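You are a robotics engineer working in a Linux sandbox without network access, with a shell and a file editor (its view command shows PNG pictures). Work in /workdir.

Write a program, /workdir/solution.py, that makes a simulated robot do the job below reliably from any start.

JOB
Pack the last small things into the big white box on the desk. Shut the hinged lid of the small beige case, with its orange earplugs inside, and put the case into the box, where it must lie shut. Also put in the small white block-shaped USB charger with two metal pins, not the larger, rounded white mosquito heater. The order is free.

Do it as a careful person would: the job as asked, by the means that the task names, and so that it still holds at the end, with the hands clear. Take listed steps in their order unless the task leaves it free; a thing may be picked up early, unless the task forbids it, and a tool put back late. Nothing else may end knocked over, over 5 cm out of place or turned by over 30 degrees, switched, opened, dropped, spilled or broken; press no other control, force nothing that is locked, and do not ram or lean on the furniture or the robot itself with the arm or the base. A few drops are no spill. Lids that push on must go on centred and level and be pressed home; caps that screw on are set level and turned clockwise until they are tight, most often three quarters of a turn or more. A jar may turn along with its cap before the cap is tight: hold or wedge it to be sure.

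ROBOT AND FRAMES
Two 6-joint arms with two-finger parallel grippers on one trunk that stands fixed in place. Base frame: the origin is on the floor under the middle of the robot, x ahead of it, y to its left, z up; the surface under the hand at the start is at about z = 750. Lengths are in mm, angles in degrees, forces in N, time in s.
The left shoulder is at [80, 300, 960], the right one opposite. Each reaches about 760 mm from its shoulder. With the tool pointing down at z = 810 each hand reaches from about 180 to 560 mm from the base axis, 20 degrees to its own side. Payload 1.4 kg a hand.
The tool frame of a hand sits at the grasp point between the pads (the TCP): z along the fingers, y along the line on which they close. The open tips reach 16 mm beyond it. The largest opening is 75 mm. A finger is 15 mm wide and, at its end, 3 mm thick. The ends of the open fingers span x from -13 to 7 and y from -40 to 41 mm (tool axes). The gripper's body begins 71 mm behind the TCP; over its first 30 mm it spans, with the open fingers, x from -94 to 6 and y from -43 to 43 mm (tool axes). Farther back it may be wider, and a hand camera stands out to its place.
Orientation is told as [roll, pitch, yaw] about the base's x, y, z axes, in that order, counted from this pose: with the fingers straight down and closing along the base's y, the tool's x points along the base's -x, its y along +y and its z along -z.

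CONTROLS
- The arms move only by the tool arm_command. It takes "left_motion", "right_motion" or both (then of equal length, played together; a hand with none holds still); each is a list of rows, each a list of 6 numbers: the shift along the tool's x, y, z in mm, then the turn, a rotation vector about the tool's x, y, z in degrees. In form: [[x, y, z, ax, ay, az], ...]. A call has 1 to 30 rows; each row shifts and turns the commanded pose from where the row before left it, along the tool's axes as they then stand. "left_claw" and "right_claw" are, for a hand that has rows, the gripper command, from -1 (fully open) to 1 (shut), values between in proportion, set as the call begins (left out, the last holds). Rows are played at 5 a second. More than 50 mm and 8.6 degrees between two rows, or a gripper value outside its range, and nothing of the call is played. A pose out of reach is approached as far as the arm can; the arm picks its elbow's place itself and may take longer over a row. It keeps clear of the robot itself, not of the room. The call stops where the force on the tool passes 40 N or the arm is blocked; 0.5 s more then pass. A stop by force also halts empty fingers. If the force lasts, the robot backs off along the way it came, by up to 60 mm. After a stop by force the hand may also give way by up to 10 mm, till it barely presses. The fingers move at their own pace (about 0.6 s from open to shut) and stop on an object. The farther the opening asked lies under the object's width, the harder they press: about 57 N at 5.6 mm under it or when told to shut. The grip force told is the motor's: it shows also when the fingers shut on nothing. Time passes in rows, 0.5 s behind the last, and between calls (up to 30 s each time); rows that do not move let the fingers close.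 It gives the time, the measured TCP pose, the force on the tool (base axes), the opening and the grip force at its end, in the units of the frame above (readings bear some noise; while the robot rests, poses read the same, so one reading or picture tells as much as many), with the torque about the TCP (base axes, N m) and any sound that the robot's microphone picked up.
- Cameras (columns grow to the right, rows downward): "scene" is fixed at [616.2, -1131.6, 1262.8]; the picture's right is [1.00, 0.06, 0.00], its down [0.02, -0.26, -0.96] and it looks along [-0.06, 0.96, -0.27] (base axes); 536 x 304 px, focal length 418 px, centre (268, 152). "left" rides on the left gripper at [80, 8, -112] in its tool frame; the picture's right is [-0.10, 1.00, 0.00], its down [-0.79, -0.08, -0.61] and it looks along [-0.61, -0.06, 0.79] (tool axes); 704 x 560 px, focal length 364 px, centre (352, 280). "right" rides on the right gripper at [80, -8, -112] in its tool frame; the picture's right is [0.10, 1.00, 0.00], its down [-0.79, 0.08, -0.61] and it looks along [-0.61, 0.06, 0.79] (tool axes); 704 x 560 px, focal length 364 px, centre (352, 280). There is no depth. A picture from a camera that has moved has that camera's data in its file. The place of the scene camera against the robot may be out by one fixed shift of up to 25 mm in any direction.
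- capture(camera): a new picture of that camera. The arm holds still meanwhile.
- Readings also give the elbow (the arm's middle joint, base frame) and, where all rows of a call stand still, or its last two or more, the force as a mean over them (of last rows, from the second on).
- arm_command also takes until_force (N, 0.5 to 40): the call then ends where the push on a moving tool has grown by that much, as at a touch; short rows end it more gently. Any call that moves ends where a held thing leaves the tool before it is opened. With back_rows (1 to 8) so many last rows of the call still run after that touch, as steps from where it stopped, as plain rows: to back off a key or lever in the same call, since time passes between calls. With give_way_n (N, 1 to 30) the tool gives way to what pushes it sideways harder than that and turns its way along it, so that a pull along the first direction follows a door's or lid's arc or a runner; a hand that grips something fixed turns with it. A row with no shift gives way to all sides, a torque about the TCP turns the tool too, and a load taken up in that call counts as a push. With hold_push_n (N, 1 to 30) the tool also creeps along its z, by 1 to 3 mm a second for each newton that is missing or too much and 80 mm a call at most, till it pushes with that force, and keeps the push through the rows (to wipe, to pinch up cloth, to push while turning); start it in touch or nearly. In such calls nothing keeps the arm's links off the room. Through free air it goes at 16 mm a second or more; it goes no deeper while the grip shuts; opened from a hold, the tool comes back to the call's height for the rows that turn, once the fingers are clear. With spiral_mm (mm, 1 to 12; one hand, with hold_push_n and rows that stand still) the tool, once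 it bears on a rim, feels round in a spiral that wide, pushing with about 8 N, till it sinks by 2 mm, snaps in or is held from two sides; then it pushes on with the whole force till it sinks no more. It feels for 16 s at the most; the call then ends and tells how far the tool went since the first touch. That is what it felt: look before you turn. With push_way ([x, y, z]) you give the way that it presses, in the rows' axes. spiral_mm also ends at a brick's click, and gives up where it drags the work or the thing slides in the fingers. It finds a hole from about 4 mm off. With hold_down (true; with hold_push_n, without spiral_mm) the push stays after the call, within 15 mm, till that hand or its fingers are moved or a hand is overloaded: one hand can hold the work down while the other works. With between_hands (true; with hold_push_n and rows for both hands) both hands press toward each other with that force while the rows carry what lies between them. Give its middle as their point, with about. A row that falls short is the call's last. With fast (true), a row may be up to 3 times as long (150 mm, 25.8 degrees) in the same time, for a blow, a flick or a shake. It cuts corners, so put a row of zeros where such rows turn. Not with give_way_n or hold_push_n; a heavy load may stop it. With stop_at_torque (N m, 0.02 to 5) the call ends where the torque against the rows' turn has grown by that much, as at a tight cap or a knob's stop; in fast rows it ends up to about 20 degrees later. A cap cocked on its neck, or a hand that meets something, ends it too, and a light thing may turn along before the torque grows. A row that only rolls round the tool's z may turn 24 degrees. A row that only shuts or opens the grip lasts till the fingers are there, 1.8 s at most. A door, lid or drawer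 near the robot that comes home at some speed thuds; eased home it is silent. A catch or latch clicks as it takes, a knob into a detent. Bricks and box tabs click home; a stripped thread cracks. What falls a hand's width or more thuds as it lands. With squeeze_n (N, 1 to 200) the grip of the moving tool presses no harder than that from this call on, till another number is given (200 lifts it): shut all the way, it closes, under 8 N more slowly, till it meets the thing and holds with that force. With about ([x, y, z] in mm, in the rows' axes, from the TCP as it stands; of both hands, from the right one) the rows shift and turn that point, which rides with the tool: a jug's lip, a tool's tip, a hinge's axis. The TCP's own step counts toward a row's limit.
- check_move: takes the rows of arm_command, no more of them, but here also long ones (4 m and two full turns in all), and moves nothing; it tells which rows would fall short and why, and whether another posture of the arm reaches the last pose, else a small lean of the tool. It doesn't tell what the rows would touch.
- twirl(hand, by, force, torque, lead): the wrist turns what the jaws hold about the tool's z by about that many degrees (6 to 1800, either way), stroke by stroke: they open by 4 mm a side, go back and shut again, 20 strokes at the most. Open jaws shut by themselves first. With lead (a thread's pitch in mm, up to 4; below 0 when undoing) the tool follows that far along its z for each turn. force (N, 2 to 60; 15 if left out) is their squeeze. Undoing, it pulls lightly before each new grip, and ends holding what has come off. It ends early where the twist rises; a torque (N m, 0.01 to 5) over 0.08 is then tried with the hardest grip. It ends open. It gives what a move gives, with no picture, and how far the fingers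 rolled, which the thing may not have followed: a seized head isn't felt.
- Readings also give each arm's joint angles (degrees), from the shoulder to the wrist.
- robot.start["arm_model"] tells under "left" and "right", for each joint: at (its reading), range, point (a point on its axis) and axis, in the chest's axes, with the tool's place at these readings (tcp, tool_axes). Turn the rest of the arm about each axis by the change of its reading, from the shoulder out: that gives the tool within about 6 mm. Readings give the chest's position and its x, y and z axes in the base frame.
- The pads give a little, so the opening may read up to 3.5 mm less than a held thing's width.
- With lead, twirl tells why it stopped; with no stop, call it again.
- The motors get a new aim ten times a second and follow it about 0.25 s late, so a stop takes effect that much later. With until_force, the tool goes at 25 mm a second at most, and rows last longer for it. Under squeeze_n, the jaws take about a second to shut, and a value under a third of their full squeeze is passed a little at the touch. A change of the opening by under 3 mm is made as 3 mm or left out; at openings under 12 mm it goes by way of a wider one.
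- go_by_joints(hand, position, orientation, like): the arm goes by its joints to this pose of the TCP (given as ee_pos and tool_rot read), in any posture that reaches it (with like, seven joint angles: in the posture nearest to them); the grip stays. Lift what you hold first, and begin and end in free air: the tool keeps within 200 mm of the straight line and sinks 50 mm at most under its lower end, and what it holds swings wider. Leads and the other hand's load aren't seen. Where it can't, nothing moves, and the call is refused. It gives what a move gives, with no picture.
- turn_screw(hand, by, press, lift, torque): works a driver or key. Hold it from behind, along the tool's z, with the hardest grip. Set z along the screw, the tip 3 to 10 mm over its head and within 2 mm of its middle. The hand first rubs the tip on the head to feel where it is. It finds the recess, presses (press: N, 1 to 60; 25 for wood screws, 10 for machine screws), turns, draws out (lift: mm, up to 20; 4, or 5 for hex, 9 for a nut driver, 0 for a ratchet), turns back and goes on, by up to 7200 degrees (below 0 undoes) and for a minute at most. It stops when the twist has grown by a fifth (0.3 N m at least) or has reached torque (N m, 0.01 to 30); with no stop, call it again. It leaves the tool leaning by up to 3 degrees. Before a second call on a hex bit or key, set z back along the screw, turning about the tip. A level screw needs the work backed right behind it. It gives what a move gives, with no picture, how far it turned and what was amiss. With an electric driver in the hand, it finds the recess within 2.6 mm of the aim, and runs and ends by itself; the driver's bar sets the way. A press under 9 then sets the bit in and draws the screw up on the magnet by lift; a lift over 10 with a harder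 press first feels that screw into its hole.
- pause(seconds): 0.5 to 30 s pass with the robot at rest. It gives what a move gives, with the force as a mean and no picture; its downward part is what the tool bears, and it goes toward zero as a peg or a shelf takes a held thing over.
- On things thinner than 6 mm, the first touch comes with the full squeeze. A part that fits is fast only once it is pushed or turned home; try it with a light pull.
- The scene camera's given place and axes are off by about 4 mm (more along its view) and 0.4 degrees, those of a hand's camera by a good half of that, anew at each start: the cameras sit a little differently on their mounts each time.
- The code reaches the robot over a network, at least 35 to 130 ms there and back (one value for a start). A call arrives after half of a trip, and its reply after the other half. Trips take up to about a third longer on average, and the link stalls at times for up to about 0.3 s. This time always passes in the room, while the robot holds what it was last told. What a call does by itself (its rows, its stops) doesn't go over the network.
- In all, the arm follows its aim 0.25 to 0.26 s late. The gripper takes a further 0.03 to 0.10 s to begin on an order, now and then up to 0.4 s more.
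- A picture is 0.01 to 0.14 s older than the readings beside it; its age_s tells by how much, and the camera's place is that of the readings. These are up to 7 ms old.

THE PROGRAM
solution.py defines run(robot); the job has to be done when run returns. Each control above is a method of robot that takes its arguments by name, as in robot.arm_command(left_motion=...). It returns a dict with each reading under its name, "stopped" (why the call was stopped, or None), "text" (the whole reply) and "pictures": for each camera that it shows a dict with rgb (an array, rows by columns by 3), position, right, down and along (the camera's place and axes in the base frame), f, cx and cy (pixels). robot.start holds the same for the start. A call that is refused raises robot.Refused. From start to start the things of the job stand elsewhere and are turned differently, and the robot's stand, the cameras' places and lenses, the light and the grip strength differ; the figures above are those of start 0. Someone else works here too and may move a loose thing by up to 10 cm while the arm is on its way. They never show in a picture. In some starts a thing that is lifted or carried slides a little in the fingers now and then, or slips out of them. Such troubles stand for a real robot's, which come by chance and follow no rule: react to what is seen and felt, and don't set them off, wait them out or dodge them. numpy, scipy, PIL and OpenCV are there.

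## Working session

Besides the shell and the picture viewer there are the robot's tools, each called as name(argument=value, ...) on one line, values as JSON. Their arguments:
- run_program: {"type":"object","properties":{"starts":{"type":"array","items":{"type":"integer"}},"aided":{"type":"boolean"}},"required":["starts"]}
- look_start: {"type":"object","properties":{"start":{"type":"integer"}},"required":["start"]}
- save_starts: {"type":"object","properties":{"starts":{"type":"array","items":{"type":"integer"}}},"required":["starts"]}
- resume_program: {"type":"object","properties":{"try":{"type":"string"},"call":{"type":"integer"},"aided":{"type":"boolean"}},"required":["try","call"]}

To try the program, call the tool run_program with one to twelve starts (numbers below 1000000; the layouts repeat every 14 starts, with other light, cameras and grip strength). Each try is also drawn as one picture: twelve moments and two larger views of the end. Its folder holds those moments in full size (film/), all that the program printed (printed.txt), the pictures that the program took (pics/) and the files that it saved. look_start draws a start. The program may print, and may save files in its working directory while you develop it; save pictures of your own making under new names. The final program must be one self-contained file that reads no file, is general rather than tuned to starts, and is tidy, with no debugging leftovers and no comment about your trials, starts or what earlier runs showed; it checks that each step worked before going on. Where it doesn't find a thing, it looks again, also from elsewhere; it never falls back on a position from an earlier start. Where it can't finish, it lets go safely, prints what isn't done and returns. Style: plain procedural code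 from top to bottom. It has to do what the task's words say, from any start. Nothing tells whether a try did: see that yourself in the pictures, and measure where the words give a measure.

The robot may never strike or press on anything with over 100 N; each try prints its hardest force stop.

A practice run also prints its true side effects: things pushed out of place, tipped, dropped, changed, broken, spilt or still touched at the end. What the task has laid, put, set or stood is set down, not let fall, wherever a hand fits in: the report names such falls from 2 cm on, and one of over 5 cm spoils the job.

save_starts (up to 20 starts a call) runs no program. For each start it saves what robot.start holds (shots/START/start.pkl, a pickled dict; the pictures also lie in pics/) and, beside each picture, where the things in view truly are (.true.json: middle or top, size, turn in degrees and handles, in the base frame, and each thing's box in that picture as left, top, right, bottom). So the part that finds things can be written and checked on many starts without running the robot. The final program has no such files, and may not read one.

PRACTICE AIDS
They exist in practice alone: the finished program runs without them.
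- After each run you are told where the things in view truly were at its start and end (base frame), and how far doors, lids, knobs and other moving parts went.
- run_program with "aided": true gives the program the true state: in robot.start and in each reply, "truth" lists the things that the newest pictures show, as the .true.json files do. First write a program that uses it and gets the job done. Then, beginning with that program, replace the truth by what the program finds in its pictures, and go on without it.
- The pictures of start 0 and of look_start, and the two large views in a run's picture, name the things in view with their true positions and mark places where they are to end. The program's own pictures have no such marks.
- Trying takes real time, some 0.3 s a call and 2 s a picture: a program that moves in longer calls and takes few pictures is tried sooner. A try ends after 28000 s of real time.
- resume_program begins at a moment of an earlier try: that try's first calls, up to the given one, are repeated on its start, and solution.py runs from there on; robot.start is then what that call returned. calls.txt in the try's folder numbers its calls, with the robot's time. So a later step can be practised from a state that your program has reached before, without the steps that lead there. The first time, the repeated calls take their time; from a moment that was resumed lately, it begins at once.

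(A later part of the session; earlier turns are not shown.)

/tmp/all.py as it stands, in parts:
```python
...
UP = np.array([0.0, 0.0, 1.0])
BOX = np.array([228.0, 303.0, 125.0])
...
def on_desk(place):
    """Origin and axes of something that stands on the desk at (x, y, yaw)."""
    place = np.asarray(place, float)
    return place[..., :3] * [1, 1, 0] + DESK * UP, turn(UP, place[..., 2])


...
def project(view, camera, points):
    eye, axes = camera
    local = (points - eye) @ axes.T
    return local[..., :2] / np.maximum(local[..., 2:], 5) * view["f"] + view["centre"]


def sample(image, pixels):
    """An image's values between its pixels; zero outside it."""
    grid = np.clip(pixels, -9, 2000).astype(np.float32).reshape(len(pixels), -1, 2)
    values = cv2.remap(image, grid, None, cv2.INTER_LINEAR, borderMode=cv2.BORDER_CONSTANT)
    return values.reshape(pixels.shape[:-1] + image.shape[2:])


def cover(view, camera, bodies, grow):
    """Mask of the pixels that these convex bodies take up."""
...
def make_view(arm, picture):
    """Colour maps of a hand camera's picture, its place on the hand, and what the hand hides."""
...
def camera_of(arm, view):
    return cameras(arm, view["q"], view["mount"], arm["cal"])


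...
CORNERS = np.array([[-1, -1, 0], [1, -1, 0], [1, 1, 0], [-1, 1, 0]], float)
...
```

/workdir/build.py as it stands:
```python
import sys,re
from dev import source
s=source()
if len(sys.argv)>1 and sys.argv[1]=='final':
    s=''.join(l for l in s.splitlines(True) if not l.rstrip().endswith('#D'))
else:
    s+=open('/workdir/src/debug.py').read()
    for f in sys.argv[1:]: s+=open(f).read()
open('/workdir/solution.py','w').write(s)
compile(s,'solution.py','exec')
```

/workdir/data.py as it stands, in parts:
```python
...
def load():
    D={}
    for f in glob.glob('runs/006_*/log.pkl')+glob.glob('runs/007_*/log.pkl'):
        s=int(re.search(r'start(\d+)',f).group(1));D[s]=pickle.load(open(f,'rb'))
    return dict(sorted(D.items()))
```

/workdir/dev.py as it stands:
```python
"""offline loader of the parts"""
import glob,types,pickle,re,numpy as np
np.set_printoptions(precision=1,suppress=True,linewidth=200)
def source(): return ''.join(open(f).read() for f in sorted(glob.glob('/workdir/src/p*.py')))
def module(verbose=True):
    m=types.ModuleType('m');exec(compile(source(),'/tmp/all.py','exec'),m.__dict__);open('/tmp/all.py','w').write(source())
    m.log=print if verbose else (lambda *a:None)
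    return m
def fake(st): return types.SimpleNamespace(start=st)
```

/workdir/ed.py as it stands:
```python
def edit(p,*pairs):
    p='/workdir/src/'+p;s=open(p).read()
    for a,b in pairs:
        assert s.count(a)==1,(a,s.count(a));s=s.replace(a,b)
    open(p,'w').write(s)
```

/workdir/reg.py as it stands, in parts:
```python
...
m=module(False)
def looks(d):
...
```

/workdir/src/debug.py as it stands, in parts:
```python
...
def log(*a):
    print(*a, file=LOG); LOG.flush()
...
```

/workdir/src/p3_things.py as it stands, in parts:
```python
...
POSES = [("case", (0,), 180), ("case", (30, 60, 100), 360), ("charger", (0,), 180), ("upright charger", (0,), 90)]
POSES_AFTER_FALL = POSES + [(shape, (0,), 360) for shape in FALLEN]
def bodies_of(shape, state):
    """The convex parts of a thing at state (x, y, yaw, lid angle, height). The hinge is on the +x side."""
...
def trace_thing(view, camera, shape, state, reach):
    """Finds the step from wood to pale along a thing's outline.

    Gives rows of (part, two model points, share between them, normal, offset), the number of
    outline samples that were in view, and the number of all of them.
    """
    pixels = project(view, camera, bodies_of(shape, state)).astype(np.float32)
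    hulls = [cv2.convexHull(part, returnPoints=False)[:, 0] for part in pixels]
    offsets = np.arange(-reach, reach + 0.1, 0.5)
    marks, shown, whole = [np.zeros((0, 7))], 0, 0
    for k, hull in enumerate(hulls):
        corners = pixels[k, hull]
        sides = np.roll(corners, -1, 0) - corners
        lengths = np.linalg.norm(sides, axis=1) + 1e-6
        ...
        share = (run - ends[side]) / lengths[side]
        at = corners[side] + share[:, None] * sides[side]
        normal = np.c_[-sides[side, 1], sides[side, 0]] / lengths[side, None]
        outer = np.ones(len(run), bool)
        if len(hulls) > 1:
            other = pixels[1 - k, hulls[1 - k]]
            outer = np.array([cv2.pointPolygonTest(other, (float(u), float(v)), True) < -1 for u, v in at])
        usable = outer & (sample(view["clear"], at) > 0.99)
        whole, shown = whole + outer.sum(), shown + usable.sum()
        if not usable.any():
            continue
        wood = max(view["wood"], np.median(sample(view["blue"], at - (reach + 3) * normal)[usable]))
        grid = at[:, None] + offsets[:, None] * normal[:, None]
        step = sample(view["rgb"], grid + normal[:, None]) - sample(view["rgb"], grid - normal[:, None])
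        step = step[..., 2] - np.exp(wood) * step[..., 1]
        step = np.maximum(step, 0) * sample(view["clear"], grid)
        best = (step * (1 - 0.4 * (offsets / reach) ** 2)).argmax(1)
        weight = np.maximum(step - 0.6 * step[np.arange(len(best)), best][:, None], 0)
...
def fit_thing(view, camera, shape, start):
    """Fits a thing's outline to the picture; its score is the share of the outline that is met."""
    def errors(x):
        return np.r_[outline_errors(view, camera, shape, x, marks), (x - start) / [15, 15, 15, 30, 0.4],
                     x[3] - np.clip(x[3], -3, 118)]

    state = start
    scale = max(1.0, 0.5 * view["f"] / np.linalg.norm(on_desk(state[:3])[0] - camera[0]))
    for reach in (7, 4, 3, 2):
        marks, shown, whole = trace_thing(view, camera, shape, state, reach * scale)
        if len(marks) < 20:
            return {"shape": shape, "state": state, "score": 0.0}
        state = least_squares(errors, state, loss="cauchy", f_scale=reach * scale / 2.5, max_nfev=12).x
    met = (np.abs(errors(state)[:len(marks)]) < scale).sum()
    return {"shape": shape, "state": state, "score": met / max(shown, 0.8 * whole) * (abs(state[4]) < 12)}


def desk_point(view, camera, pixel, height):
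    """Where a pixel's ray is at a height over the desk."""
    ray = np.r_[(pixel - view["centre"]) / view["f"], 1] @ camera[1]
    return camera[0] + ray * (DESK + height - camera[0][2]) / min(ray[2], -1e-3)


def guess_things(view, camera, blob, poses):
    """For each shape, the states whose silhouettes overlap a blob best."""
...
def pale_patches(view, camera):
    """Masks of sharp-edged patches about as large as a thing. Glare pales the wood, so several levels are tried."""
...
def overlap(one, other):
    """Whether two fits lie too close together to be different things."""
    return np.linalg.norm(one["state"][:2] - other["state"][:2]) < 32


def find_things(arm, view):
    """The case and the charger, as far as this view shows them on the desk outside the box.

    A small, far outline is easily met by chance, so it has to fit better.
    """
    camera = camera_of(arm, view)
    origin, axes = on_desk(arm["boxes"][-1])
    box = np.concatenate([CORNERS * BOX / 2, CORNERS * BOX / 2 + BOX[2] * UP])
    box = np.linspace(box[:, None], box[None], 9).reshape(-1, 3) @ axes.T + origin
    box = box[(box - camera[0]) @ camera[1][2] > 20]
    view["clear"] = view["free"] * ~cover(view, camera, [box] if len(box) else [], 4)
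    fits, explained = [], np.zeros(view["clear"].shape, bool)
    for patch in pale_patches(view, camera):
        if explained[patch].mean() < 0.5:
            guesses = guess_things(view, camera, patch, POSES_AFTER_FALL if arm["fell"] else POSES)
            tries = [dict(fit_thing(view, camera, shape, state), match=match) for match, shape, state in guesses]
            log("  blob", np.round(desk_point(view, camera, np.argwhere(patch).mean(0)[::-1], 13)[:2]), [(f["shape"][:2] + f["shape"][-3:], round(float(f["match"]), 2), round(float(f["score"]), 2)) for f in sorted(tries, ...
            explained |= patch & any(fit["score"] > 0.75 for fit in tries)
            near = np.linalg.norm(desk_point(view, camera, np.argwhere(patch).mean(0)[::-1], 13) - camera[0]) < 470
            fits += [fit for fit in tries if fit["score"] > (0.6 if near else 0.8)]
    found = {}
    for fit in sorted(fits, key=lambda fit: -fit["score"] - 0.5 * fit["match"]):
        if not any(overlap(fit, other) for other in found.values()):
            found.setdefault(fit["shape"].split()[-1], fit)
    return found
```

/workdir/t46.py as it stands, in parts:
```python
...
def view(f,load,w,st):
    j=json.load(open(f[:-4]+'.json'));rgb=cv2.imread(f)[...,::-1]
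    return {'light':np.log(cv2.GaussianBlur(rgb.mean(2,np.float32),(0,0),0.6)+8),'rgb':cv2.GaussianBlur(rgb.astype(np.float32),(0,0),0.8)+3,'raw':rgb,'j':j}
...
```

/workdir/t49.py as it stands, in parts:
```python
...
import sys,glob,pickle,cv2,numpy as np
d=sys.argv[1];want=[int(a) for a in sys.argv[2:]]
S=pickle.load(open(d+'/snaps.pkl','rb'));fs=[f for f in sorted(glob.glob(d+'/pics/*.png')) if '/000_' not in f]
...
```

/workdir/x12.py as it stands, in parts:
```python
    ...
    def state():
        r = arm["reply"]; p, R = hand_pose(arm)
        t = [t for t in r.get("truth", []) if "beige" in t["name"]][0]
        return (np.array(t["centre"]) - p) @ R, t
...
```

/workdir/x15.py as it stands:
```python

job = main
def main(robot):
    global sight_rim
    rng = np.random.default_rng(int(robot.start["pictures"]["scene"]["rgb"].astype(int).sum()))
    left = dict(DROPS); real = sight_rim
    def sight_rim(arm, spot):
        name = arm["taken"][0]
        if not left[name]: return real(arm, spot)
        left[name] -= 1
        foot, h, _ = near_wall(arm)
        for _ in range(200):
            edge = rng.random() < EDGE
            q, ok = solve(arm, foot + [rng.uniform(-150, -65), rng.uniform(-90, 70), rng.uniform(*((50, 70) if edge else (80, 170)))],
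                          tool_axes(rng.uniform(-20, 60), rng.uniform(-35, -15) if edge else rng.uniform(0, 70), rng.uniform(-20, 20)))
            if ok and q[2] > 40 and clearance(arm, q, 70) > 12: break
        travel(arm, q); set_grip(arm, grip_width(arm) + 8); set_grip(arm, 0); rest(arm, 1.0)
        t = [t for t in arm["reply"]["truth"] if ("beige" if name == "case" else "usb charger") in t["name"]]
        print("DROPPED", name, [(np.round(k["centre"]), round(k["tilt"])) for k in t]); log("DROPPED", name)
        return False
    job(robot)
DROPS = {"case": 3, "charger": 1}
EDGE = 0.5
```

View /workdir/m.png

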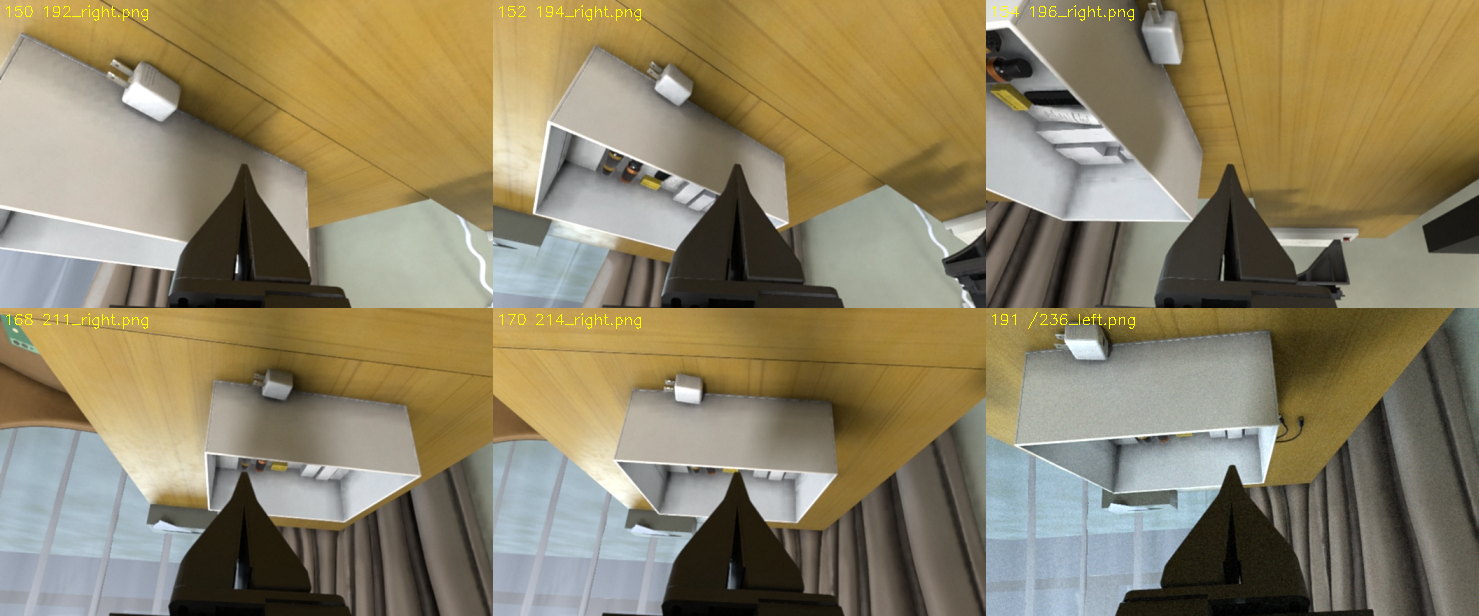

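```bash
cd /workdir && cat reg.py; ls runs | sed 's/_.*//' | uniq -c | tail -15; du -sh runs; df -h . | tail -1
```

```text
"""offline regression of find_things over saved looks"""
from dev import *
import sys,json,cv2,os
from multiprocessing import Pool
cv2.setNumThreads(1)
m=module(False)
def looks(d):
    st,D=pickle.load(open(d+'/dump.pkl','rb'))
    pics=sorted(f for f in glob.glob(d+'/pics/*.png') if not f.split('/')[-1].startswith('000') and 'scene' not in f)
    L=[i for i,x in enumerate(D) if x[0]=='look']
    if len(L)!=len(pics): return
    arms={h:m.new_arm(fake(st),h) for h in ('left','right')};T={};k=0
    for i,x in enumerate(D):
        arm=arms[x[1]]
        if x[0]=='move':
            arm['reply']=x[3]
            for t in x[3].get('truth',[]):
                n=t['name'];T['lid' if 'case lid' in n else 'case' if 'beige' in n else 'charger' if 'usb ch' in n else 'box' if 'big white' in n else '']=t
        else:
            f=pics[k];k+=1
            arm['cal'],arm['boxes'],arm['load']=x[2],x[3],x[5]
            j=json.load(open(f[:-4]+'.json'));j={a:np.array(b) for a,b in j.items()};j['rgb']=cv2.imread(f)[...,::-1].copy();j['f']=float(j['f'])
            v=m.make_view(arm,j)
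            if arm['boxes']: yield f,arm,v,dict(T)
def one(d):
    out=[]
    for f,arm,v,T in looks(d):
        if 'box' not in T: continue
        found=m.find_things(arm,v);off=np.array(T['box']['centre'][:2])-arm['boxes'][-1][:2]
        for n in ('case','charger'):
            if n not in T: continue
            c=np.array(T[n]['centre'],float);desk=c[2]<775 and m.wall_distance(arm,c-[*off,0])>5 and (np.abs(m.to_box(arm,c-[*off,0])[:2])>m.BOX[:2]/2).any()
            px=m.project(v,m.camera_of(arm,v),(c-[*off,0])[None])
            vis=desk and m.sample(cv2.erode(v['clear'],np.ones((25,25))),px)[0]>.99
            t=found.get(n)
            out.append((f,n,bool(vis),bool(desk),None if t is None else (t['shape'],t['score'],t['state'][:2]+off-c[:2],t['state'],T.get('lid',{}).get('now'),t['match'],np.linalg.norm(m.camera_of(arm,v)[0]-[*t['state'][:2],760]))))
    return out
if __name__=='__main__':
    ds=sorted(sum([glob.glob('runs/%s_*'%a) for a in ('021','025','026','027','029','030')],[]))
    with Pool(os.cpu_count()) as P: R=sum(P.map(one,ds,1),[])
    pickle.dump(R,open('/tmp/reg_%s.pkl'%sys.argv[1],'wb'))
    for n in ('case','charger'):
        r=[x for x in R if x[1]==n];vis=[x for x in r if x[2]];hit=[x for x in vis if x[4]]
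        bad=[x for x in r if x[4] and (not x[3] or np.linalg.norm(x[4][2])>30)]
        print(n,'visible',len(vis),'found',len(hit),'false',len(bad),'score',np.round(np.percentile([x[4][1] for x in hit],[2,10,50])*100),'err',np.median([np.linalg.norm(x[4][2]) for x in hit]).round(2))
        print('  missed',' '.join(x[0][5:].replace('start','').replace('/pics/',':')[:-10] for x in vis if not x[4])[:900])
        print('  false',' '.join(x[0][5:].replace('start','').replace('/pics/',':')[:-10]+str(x[4][3][:2].round()) for x in bad)[:600])
      8 035
      1 036
      1 037
     12 038
      2 039
      2 040
      1 041
      1 042
      1 043
      1 044
      1 045
      8 046
      1 047
      6 048
      6 049
3.3G	runs
/dev/vda        252G  4.8G   77G   6% /
```

```bash
cd /workdir && python3 - <<'E'
s=open('reg.py').read()
s=s.replace("""    if len(L)!=len(pics): return
""","""    if os.path.exists(d+'/snaps.pkl'):
        S=pickle.load(open(d+'/snaps.pkl','rb'));by={}
        for s,f in zip(S,pics): by[s[0]]=f
        pics=[by[i] for i in L]
    if len(L)!=len(pics): return
""")
s=s.replace("('021','025','026','027','029','030')","sys.argv[2:]")
s=s.replace("            v=m.make_view(arm,j)\n","            v=m.make_view(arm,j);arm['fell']=d[5:8] in ('048','049')\n")
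open('reg.py','w').write(s)
E
time python3 reg.py A 025 027 030 048 049
```

```text
case visible 428 found 376 false 14 score [65. 72. 92.] err 3.08
  missed 025_1:041 025_1:073 025_10:022 025_10:078 025_11:042 025_11:110 025_4:023 025_8:068 025_8:105 027_0:054 027_11:056 027_27:054 030_4:073 030_9:057 048_0:057 048_0:101 048_0:121 048_1:111 048_2:132 048_2:134 048_2:136 048_2:139 048_2:141 048_2:148 048_2:157 048_2:161 048_2:164 048_2:166 048_2:18 048_2:18 048_2:18 048_2:19 048_2:19 048_2:19 048_2:20 048_2:20 048_2:20 048_2:20 048_2:21 048_2:21 048_2:22 048_2:22 048_2:235 048_2:237 048_4:056 048_5:057 048_5:078 049_11:054 049_11:073 049_6:123 049_9:056 049_9:118
  false 025_1:005[528.  47.] 025_11:063[520. -45.] 025_9:00[523.  49.] 027_2:005[501.  49.] 027_24:005[517.  54.] 048_1:005[526.  47.] 048_2:005[502.  50.] 048_2:076[527.  18.] 049_2:005[482.  49.] 049_2:078[512. -10.] 049_3:005[532.  60.] 049_9:093[509.  12.] 049_9:098[512.  11.] 049_9:101[508.  18.]
charger visible 385 found 322 false 2 score [64. 73. 92.] err 8.56
  missed 025_1:041 025_11:110 025_4:040 025_6:040 025_9:01 025_9:01 027_0:039 027_0:054 027_24:041 027_27:054 030_4:154 030_8:151 030_9:146 030_9:155 030_9:160 030_9:162 030_9:164 030_9:171 030_9:17 030_9:18 030_9:19 030_9:19 030_9:19 030_9:19 030_9:19 030_9:20 030_9:21 030_9:22 030_9:22 030_9:22 030_9:22 030_9:23 048_0:039 048_0:057 048_0:101 048_0:121 048_2:17 048_2:18 048_2:18 048_2:18 048_2:19 048_2:19 048_2:20 048_2:20 048_2:20 048_2:21 048_2:21 048_2:22 048_2:22 048_2:237 048_2:260 048_5:078 048_5:113 048_7:205 049_11:073 049_2:078 049_3:114 049_3:151 049_6:043 049_6:123 049_8:091 049_8:109 049_9:118
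  false 048_2:148[ 539. -498.] 049_6:24[575. 367.]
real	4m1.416s
user	7m39.692s
sys	0m1.878s
```

```bash
cd /workdir && cat > t50.py <<'E'
"""fits in chosen pictures of a run: t50.py run n n n"""
from reg import *
d=sys.argv[1];want=['%03d'%int(a) for a in sys.argv[2:]];ims=[]
for f,arm,v,T in looks(d):
    if f.split('/')[-1][:3] not in want: continue
    arm['fell']=True;m.log=print;print(f,{k:(t['centre'],t['yaw'],t['tilt']) for k,t in T.items() if k in('case','charger')})
    found=m.find_things(arm,v);print({k:(t['shape'],t['state'].round(),round(t['score'],2)) for k,t in found.items()})
    cam=m.camera_of(arm,v);im=cv2.imread(f);im=np.uint8(np.clip(im*(210/np.percentile(im,97)),0,255));im=cv2.resize(im,None,fx=2,fy=2)
    for t in found.values():
        for part in m.project(v,cam,m.bodies_of(t['shape'],t['state'])):
            cv2.polylines(im,[cv2.convexHull(np.int32(np.rint(part*2+.5)))],True,(0,0,255))
    c=np.array(T[os.environ.get('N','case')]['centre'],float);c[:2]-=np.array(T['box']['centre'][:2])-arm['boxes'][-1][:2]
    u,w=np.int32(2*m.project(v,cam,c[None])[0]);im=cv2.copyMakeBorder(im,400,400,400,400,0)
    ims.append(im[w+230:w+570,u+200:u+600])
while len(ims)%3: ims.append(ims[0]*0)
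cv2.imwrite('m.png',np.concatenate([np.concatenate(ims[i:i+3],1) for i in range(0,len(ims),3)],0))
E
python3 t50.py runs/048_start2 132 134 136 139 141 148
```

```text
runs/048_start2/pics/132_right.png {'case': ([460.0, -153.0, 764.0], -55.0, 180), 'charger': ([494.0, -129.0, 763.0], -67.0, 90)}
  blob [ 448. -153.] [('caase', 0.73, 0.26), ('caase', 0.55, 0.19), ('caase', 0.57, 0.17), ('caase', 0.58, 0.16)]
  blob [ 475. -139.] [('chger', 0.78, 0.79), ('chger', 0.78, 0.79), ('chger', 0.75, 0.79), ('upger', 0.76, 0.6)]
{'charger': ('charger', array([ 472., -140.,  113.,   -0.,    0.]), np.float64(0.79))}
runs/048_start2/pics/134_right.png {'case': ([460.0, -153.0, 764.0], -55.0, 180), 'charger': ([494.0, -129.0, 763.0], -67.0, 90)}
  blob [ 448. -154.] [('caase', 0.58, 0.39), ('caase', 0.55, 0.38), ('upase', 0.56, 0.38), ('upase', 0.55, 0.3)]
  blob [ 473. -140.] [('chger', 0.88, 0.78), ('chger', 0.85, 0.78), ('chger', 0.82, 0.78), ('upger', 0.84, 0.61)]
{'charger': ('charger', array([ 472., -141.,  113.,   -0.,    0.]), np.float64(0.78))}
runs/048_start2/pics/136_right.png {'case': ([460.0, -153.0, 764.0], -55.0, 180), 'charger': ([494.0, -129.0, 763.0], -67.0, 90)}
  blob [ 449. -151.] [('caase', 0.56, 0.46), ('upase', 0.57, 0.25), ('caase', 0.63, 0.21), ('caase', 0.63, 0.21)]
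  blob [ 470. -139.] [('chger', 0.87, 0.93), ('chger', 0.78, 0.93), ('chger', 0.88, 0.91), ('taase', 0.66, 0.34)]
{'charger': ('charger', array([ 470., -140.,  113.,    0.,   -0.]), np.float64(0.92))}
runs/048_start2/pics/139_right.png {'case': ([460.0, -153.0, 764.0], -55.0, 180), 'charger': ([494.0, -129.0, 763.0], -67.0, 90)}
  blob [ 444. -152.] [('caase', 0.73, 0.38), ('caase', 0.79, 0.33), ('caase', 0.79, 0.32), ('caase', 0.56, 0.23)]
  blob [ 473. -138.] [('chger', 0.8, 0.65), ('upase', 0.55, 0.35), ('chger', 0.78, 0.31), ('chger', 0.79, 0.3)]
{'charger': ('charger', array([ 472., -140.,  112.,    0.,    0.]), np.float64(0.65))}
runs/048_start2/pics/141_right.png {'case': ([460.0, -153.0, 764.0], -55.0, 180), 'charger': ([494.0, -129.0, 763.0], -67.0, 90)}
  blob [ 445. -151.] [('caase', 0.56, 0.46), ('upase', 0.55, 0.46), ('caase', 0.7, 0.29), ('caase', 0.55, 0.28)]
  blob [ 451. -151.] [('upase', 0.7, 0.42), ('caase', 0.72, 0.39), ('upase', 0.7, 0.38), ('caase', 0.79, 0.37)]
  blob [ 473. -140.] [('chger', 0.79, 0.69), ('chger', 0.78, 0.69), ('chger', 0.76, 0.68), ('upger', 0.73, 0.47)]
{'charger': ('charger', array([ 472., -141.,  111.,    0.,    0.]), np.float64(0.69))}
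runs/048_start2/pics/148_right.png {'case': ([460.0, -153.0, 764.0], -55.0, 180), 'charger': ([494.0, -129.0, 763.0], -67.0, 90)}
  blob [ 444. -152.] [('caase', 0.72, 0.29), ('upase', 0.56, 0.28), ('caase', 0.56, 0.25), ('upase', 0.57, 0.21)]
  blob [ 541. -497.] [('chger', 0.88, 0.65), ('chger', 0.86, 0.64), ('chger', 0.84, 0.61), ('upger', 0.81, 0.53)]
  blob [ 470. -142.] [('chger', 0.76, 0.64), ('chger', 0.72, 0.64), ('chger', 0.77, 0.62), ('upger', 0.71, 0.39)]
{'charger': ('charger', array([ 539., -498.,   73.,    0.,   -0.]), np.float64(0.65))}
```

View /workdir/m.png

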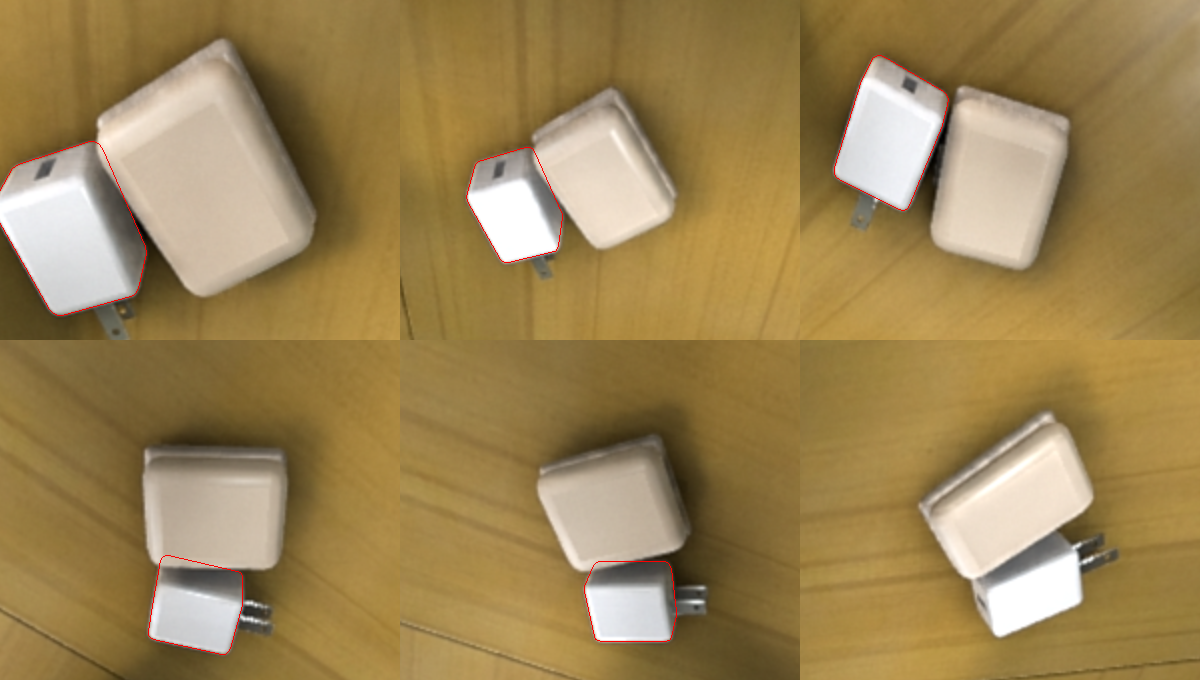

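```bash
cd /workdir && python3 - <<'E'
from ed import edit
edit('p3_things.py',
('''    outline samples that were in view, and the number of all of them.
''','''    outline samples that were in view, and the number of all of them, where those against the
    box or the other thing count less.
'''),
('''        whole, shown = whole + outer.sum(), shown + usable.sum()
''','''        masked = outer & ~usable & (sample(view["free"], at) > 0.99)
        whole, shown = whole + outer.sum() - 0.6 * masked.sum(), shown + usable.sum()
'''))
s=open('src/p3_things.py').read()
i=s.index('def find_things')
s=s[:i]+'''def fit_patches(view, camera, poses):
    """The good fits to the pale patches, best first. A far outline is easily met by chance, so it has to fit better."""
    fits, explained = [], np.zeros(view["clear"].shape, bool)
    for patch in pale_patches(view, camera):
        if explained[patch].mean() < 0.5:
            guesses = guess_things(view, camera, patch, poses)
            tries = [dict(fit_thing(view, camera, shape, state), match=match) for match, shape, state in guesses]
            log("  blob", np.round(desk_point(view, camera, np.argwhere(patch).mean(0)[::-1], 13)[:2]), [(f["shape"][:3] + f["shape"][-3:], round(float(f["match"]), 2), round(float(f["score"]), 2)) for f in sorted(tries, key=lambda f: -f["score"])[:4]])  #D
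            explained |= patch & any(fit["score"] > 0.75 for fit in tries)
            near = np.linalg.norm(desk_point(view, camera, np.argwhere(patch).mean(0)[::-1], 13) - camera[0]) < 470
            fits += [fit for fit in tries if fit["score"] > (0.6 if near else 0.8)]
    return sorted(fits, key=lambda fit: -fit["score"] - 0.5 * fit["match"])


def find_things(arm, view):
    """The case and the charger, as far as this view shows them on the desk outside the box.

    After a fall they may lie any way up and touch each other, so a second pass masks what the first has found.
    """
    camera = camera_of(arm, view)
    origin, axes = on_desk(arm["boxes"][-1])
    box = np.concatenate([CORNERS * BOX / 2, CORNERS * BOX / 2 + BOX[2] * UP])
    box = np.linspace(box[:, None], box[None], 9).reshape(-1, 3) @ axes.T + origin
    box = box[(box - camera[0]) @ camera[1][2] > 20]
    view["clear"] = view["free"] * ~cover(view, camera, [box] if len(box) else [], 4)
    found = {}
    for poses in [POSES_AFTER_FALL] * 2 if arm["fell"] else [POSES]:
        bodies = [part for fit in found.values() for part in bodies_of(fit["shape"], fit["state"])]
        for fit in fit_patches(dict(view, clear=view["clear"] * ~cover(view, camera, bodies, 2)), camera, poses):
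            if not any(overlap(fit, other) for other in found.values()):
                found.setdefault(fit["shape"].split()[-1], fit)
    return found


'''
open('src/p3_things.py','w').write(s)
E
python3 t50.py runs/048_start2 132 134 136 139 141 148 | grep -v blob; cp m.png m1.png; N=charger python3 t50.py runs/049_start6 192 194 196 211 214 236; python3 -c "
import cv2,numpy as np
cv2.imwrite('m.png',cv2.resize(np.r_[cv2.imread('m1.png'),cv2.imread('m.png')],None,fx=.7,fy=.7,interpolation=cv2.INTER_AREA))"
```

```text
runs/048_start2/pics/132_right.png {'case': ([460.0, -153.0, 764.0], -55.0, 180), 'charger': ([494.0, -129.0, 763.0], -67.0, 90)}
{'charger': ('charger', array([ 472., -140.,  113.,   -0.,    0.]), np.float64(0.79)), 'case': ('upturned case', array([ 434., -158.,   34.,    0.,    4.]), np.float64(1.0))}
runs/048_start2/pics/134_right.png {'case': ([460.0, -153.0, 764.0], -55.0, 180), 'charger': ([494.0, -129.0, 763.0], -67.0, 90)}
{'charger': ('charger', array([ 472., -141.,  113.,   -0.,    0.]), np.float64(0.78)), 'case': ('upturned case', array([ 435., -159.,   35.,    0.,    4.]), np.float64(1.0))}
runs/048_start2/pics/136_right.png {'case': ([460.0, -153.0, 764.0], -55.0, 180), 'charger': ([494.0, -129.0, 763.0], -67.0, 90)}
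{'charger': ('charger', array([ 470., -140.,  113.,    0.,   -0.]), np.float64(0.92)), 'case': ('upturned case', array([ 433., -156.,   35.,    0.,    2.]), np.float64(0.9))}
runs/048_start2/pics/139_right.png {'case': ([460.0, -153.0, 764.0], -55.0, 180), 'charger': ([494.0, -129.0, 763.0], -67.0, 90)}
{'charger': ('charger', array([ 472., -140.,  112.,    0.,    0.]), np.float64(0.65)), 'case': ('upturned case', array([ 433., -157.,   34.,   -0.,    5.]), np.float64(1.0))}
runs/048_start2/pics/141_right.png {'case': ([460.0, -153.0, 764.0], -55.0, 180), 'charger': ([494.0, -129.0, 763.0], -67.0, 90)}
{'charger': ('charger', array([ 472., -141.,  111.,    0.,    0.]), np.float64(0.69)), 'case': ('upturned case', array([ 434., -157.,   35.,    0.,    4.]), np.float64(0.99))}
runs/048_start2/pics/148_right.png {'case': ([460.0, -153.0, 764.0], -55.0, 180), 'charger': ([494.0, -129.0, 763.0], -67.0, 90)}
{'charger': ('charger', array([ 539., -498.,   73.,    0.,   -0.]), np.float64(0.65))}
runs/049_start6/pics/192_right.png {'case': ([692.0, -51.0, 771.0], 98.0, 8), 'charger': ([601.0, -79.0, 763.0], 78.0, 90)}
  blob [581. -81.] [('chager', 0.67, 0.78), ('chager', 0.65, 0.78), ('uprger', 0.63, 0.56), ('talase', 0.72, 0.55)]
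{'charger': ('charger', array([595., -75.,  79.,   0.,   0.]), np.float64(0.78))}
runs/049_start6/pics/194_right.png {'case': ([692.0, -51.0, 771.0], 98.0, 8), 'charger': ([601.0, -79.0, 763.0], 78.0, 90)}
{}
runs/049_start6/pics/196_right.png {'case': ([692.0, -51.0, 771.0], 98.0, 8), 'charger': ([601.0, -79.0, 763.0], 78.0, 90)}
{}
runs/049_start6/pics/211_right.png {'case': ([692.0, -51.0, 771.0], 98.0, 8), 'charger': ([601.0, -79.0, 763.0], 78.0, 90)}
  blob [ 591. -414.] [('uprase', 0.71, 0.5), ('uprase', 0.7, 0.42), ('uptase', 0.64, 0.42), ('casase', 0.65, 0.42)]
  blob [583. -79.] [('chager', 0.67, 0.83), ('chager', 0.66, 0.83), ('uprase', 0.69, 0.64), ('uprase', 0.67, 0.61)]
  blob [ 565. -404.] [('casase', 0.55, 0.3)]
  blob [ 591. -414.] [('uprase', 0.71, 0.5), ('uprase', 0.7, 0.42), ('uptase', 0.64, 0.42), ('casase', 0.65, 0.42)]
  blob [ 565. -404.] [('casase', 0.55, 0.3)]
{'charger': ('charger', array([594., -74.,  82.,   0.,   0.]), np.float64(0.83))}
runs/049_start6/pics/214_right.png {'case': ([692.0, -51.0, 771.0], 98.0, 8), 'charger': ([601.0, -79.0, 763.0], 78.0, 90)}
  blob [581. -76.] [('chager', 0.59, 0.8), ('talase', 0.64, 0.55), ('uprger', 0.6, 0.54), ('talase', 0.62, 0.53)]
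{'charger': ('charger', array([595., -75.,  80.,  -0.,  -0.]), np.float64(0.8))}
runs/049_start6/pics/236_left.png {'case': ([692.0, -51.0, 771.0], 98.0, 8), 'charger': ([601.0, -79.0, 763.0], 78.0, 90)}
  blob [592. -71.] [('chager', 0.76, 0.8), ('chager', 0.76, 0.8), ('chager', 0.76, 0.8), ('uptase', 0.57, 0.65)]
{'charger': ('charger', array([604., -72.,  80.,   0.,   0.]), np.float64(0.8))}
```

View /workdir/m.png

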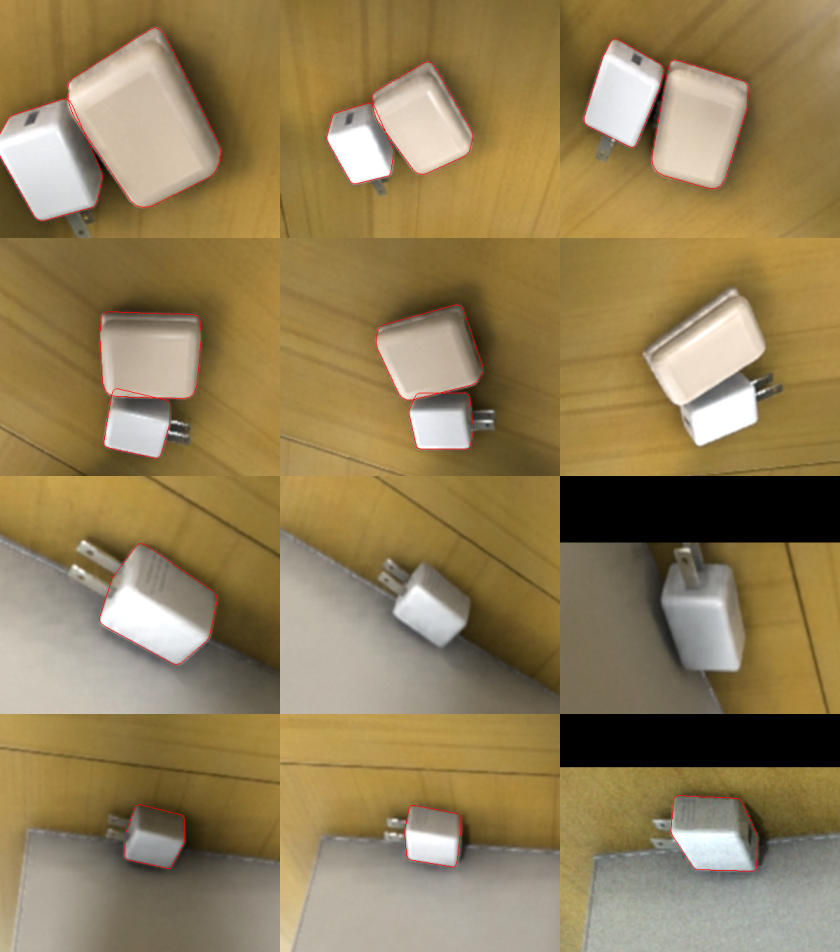

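```bash
cd /workdir && time python3 reg.py B 025 027 030 048 049
```

```text
case visible 428 found 391 false 15 score [64. 73. 92.] err 3.13
  missed 025_10:022 025_10:078 025_11:042 025_11:110 025_4:023 025_8:068 025_8:105 027_0:054 027_11:056 027_27:054 030_4:073 030_9:057 048_0:057 048_0:101 048_0:121 048_2:148 048_2:18 048_2:18 048_2:18 048_2:19 048_2:20 048_2:20 048_2:20 048_2:21 048_2:21 048_2:22 048_2:22 048_2:235 048_2:237 048_4:056 048_5:057 048_5:078 049_11:054 049_11:073 049_6:123 049_9:056 049_9:118
  false 025_1:005[528.  47.] 025_1:041[596.  67.] 025_11:063[520. -45.] 025_9:00[523.  49.] 027_2:005[501.  49.] 027_24:005[517.  54.] 048_1:005[526.  47.] 048_2:005[502.  50.] 048_2:076[527.  18.] 049_2:005[482.  49.] 049_2:078[512. -10.] 049_3:005[532.  60.] 049_9:093[509.  12.] 049_9:098[512.  11.] 049_9:101[508.  18.]
charger visible 385 found 324 false 2 score [64. 73. 92.] err 8.56
  missed 025_1:041 025_11:110 025_4:040 025_6:040 025_9:01 025_9:01 027_0:039 027_0:054 027_24:041 027_27:054 030_4:154 030_8:151 030_9:146 030_9:155 030_9:160 030_9:162 030_9:164 030_9:171 030_9:17 030_9:18 030_9:19 030_9:19 030_9:19 030_9:19 030_9:19 030_9:20 030_9:21 030_9:22 030_9:22 030_9:22 030_9:22 030_9:23 048_0:039 048_0:057 048_0:101 048_0:121 048_2:17 048_2:18 048_2:18 048_2:18 048_2:19 048_2:20 048_2:20 048_2:20 048_2:21 048_2:21 048_2:22 048_2:22 048_2:237 048_5:078 048_5:113 048_7:205 049_11:073 049_2:078 049_3:114 049_3:151 049_6:043 049_6:123 049_8:091 049_8:109 049_9:118
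  false 048_2:148[ 539. -498.] 049_6:24[575. 367.]
real	4m9.539s
user	7m54.173s
sys	0m1.033s
```

```bash
cd /workdir && python3 - <<'E'
import pickle
R=pickle.load(open('/tmp/reg_B.pkl','rb'))
for x in R:
    if '025_start1/pics/041' in x[0]: print(x)
print([x[0][-13:] for x in R if '048_start2/' in x[0] and x[2] and not x[4]])
print([x[0][-13:] for x in R if '030_start9/' in x[0] and x[2] and not x[4]])
E
sed -i "s/arm\['fell'\]=True;/arm['fell']=os.environ.get('F','1')=='1';/" t50.py; F=0 python3 t50.py runs/025_start1 41; cp m.png m1.png; cp runs/025_start1/pics/041_right.png m2.png; python3 t50.py runs/048_start2 185 187 189 191 193 195 | cut -c1-220;  python3 -c "
import cv2,numpy as np
a=cv2.imread('m1.png');b=cv2.imread('m2.png');a[:,400:800]=cv2.resize(b,(400,340))
cv2.imwrite('m.png',np.r_[a,cv2.imread('m.png')])"
```

```text
('runs/025_start1/pics/041_right.png', 'case', True, True, ('case', np.float64(0.6415094339622641), array([29.74222706, 19.99492846]), array([595.97143842,  66.91437586,  88.77449529, -26.47082622,
       -11.08641297]), 100.5, np.float64(0.7873831775700935), np.float64(339.303302924973)))
('runs/025_start1/pics/041_right.png', 'charger', True, True, None)
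['148_right.png', '/172_left.png', '/183_left.png', '/183_left.png', '/185_left.png', '/185_left.png', '/189_left.png', '/189_left.png', '/192_left.png', '/192_left.png', '/201_left.png', '/201_left.png', '/203_left.png', '/203_left.png', '/205_left.png', '/205_left.png', '/210_left.png', '/210_left.png', '/214_left.png', '/214_left.png', '/227_left.png', '/227_left.png', '/229_left.png', '/229_left.png', '235_right.png', '237_right.png', '237_right.png']
['057_right.png', '146_right.png', '155_right.png', '160_right.png', '162_right.png', '164_right.png', '171_right.png', '/176_left.png', '/187_left.png', '/190_left.png', '/192_left.png', '/194_left.png', '/196_left.png', '/199_left.png', '/207_left.png', '/212_left.png', '/223_left.png', '/225_left.png', '/227_left.png', '/229_left.png', '/231_left.png']
runs/025_start1/pics/041_right.png {'case': ([571.0, 52.0, 757.0], -90.0, 0), 'charger': ([500.0, -130.0, 763.0], -89.0, 90)}
  blob [556.  41.] [('casase', 0.79, 0.64), ('casase', 0.89, 0.6), ('casase', 0.88, 0.6), ('casase', 0.86, 0.6)]
  blob [554.  41.] [('casase', 0.63, 0.6), ('casase', 0.62, 0.6), ('casase', 0.61, 0.59)]
  blob [ 511. -139.] []
{'case': ('case', array([596.,  67.,  89., -26., -11.]), np.float64(0.64))}
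runs/048_start2/pics/185_left.png {'case': ([460.0, -153.0, 764.0], -55.0, 180), 'charger': ([494.0, -129.0, 763.0], -67.0, 90)}
  blob [ 474. -144.] [('casase', 0.59, 0.57), ('casase', 0.58, 0.48), ('casase', 0.65, 0.48), ('uprase', 0.66, 0.47)]
  blob [ 478. -148.] [('casase', 0.63, 0.62), ('casase', 0.64, 0.51), ('casase', 0.63, 0.46), ('uptase', 0.63, 0.46)]
  blob [ 500. -146.] []
  blob [582. 423.] [('casase', 0.56, 0.46)]
  blob [ 474. -144.] [('casase', 0.59, 0.57), ('casase', 0.58, 0.48), ('casase', 0.65, 0.48), ('uprase', 0.66, 0.47)]
  blob [ 478. -148.] [('casase', 0.63, 0.62), ('casase', 0.64, 0.51), ('casase', 0.63, 0.46), ('uptase', 0.63, 0.46)]
  blob [ 500. -146.] []
  blob [582. 423.] [('casase', 0.56, 0.46)]
{}
runs/048_start2/pics/187_left.png {'case': ([460.0, -153.0, 764.0], -55.0, 180), 'charger': ([494.0, -129.0, 763.0], -67.0, 90)}
  blob [ 474. -144.] [('casase', 0.56, 0.69), ('casase', 0.65, 0.65), ('uptase', 0.56, 0.59), ('uptase', 0.55, 0.59)]
  blob [ 479. -148.] [('casase', 0.63, 0.58), ('casase', 0.63, 0.57), ('uptase', 0.63, 0.56), ('casase', 0.7, 0.49)]
  blob [ 498. -141.] [('uprger', 0.63, 0.62), ('uprger', 0.62, 0.59), ('chager', 0.68, 0.45), ('uprger', 0.61, 0.36)]
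  blob [580. 372.] [('casase', 0.85, 0.56), ('uptase', 0.85, 0.52), ('uptase', 0.85, 0.47), ('uptase', 0.85, 0.47)]
  blob [580. 372.] [('casase', 0.85, 0.56), ('uptase', 0.85, 0.52), ('uptase', 0.85, 0.47), ('uptase', 0.85, 0.47)]
{'case': ('case', array([ 464., -142.,  127.,   19.,    0.]), np.float64(0.65)), 'charger': ('upright charger', array([ 496., -130.,  110.,    0.,   -0.]), np.float64(0.62))}
runs/048_start2/pics/189_left.png {'case': ([460.0, -153.0, 764.0], -55.0, 180), 'charger': ([494.0, -129.0, 763.0], -67.0, 90)}
  blob [ 472. -141.] [('talase', 0.57, 0.35), ('talase', 0.56, 0.35), ('talase', 0.57, 0.31), ('casase', 0.67, 0.29)]
  blob [ 478. -145.] [('uprase', 0.62, 0.33), ('uprase', 0.62, 0.31), ('casase', 0.69, 0.31), ('uprase', 0.63, 0.29)]
  blob [ 472. -141.] [('talase', 0.57, 0.35), ('talase', 0.56, 0.35), ('talase', 0.57, 0.31), ('casase', 0.67, 0.29)]
  blob [ 478. -145.] [('uprase', 0.62, 0.33), ('uprase', 0.62, 0.31), ('casase', 0.69, 0.31), ('uprase', 0.63, 0.29)]
{}
```

View /workdir/m.png

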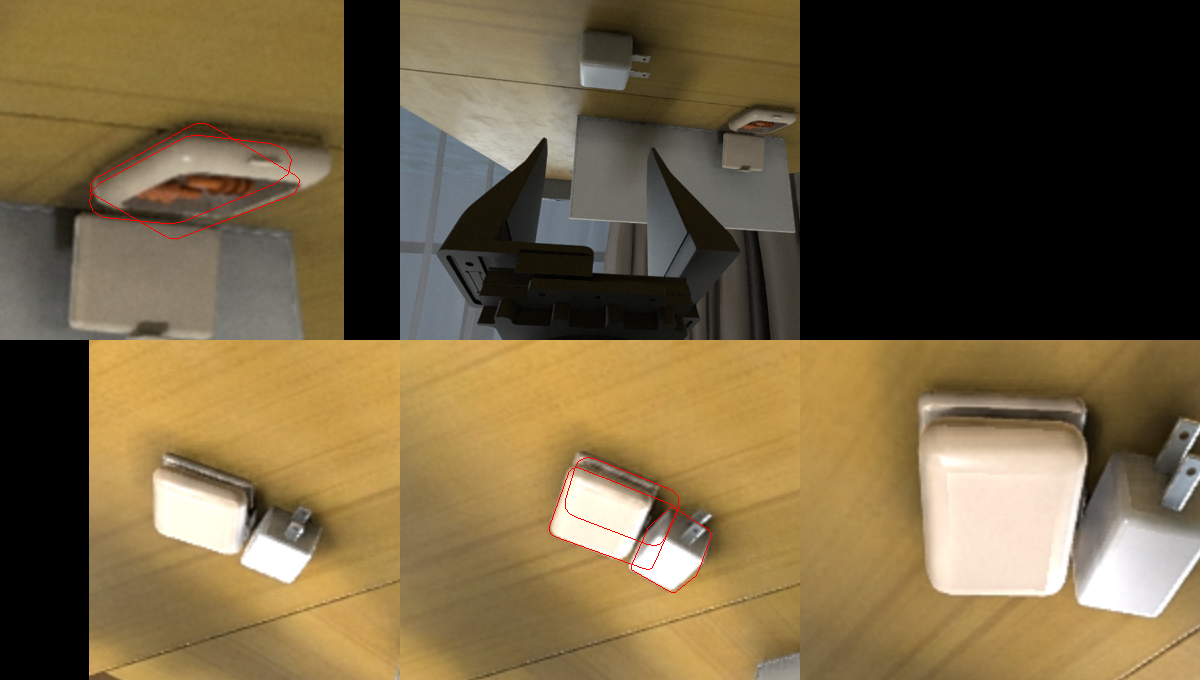

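```bash
cd /workdir && python3 - <<'E'
from ed import edit
edit('p3_things.py',
('''    return {"shape": shape, "state": state, "score": met / max(shown, 0.8 * whole) * (abs(state[4]) < 12)}
''','''    likely = abs(state[4]) < 12 and state[3] > -15
    return {"shape": shape, "state": state, "score": met / max(shown, 0.8 * whole) * likely}
'''))
E
python3 - <<'E'
import pickle,numpy as np
R=pickle.load(open('/tmp/reg_B.pkl','rb'))
print(np.sort([x[4][3][3] for x in R if x[4] and x[1]=='case'])[:12].round())
E
sed -e 's/rng.uniform(-150, -65), rng.uniform(-90, 70)/rng.uniform(-100, -45), rng.uniform(-120, 70)/' -e 's/^DROPS.*/DROPS = {"case": 2, "charger": 2}/' -e 's/^EDGE.*/EDGE = 0.2/' x15.py > x16.py; python3 build.py x16.py
```

```text
[-28. -28. -26. -23. -23. -16.  -7.  -4.  -4.  -4.  -3.  -3.]
```

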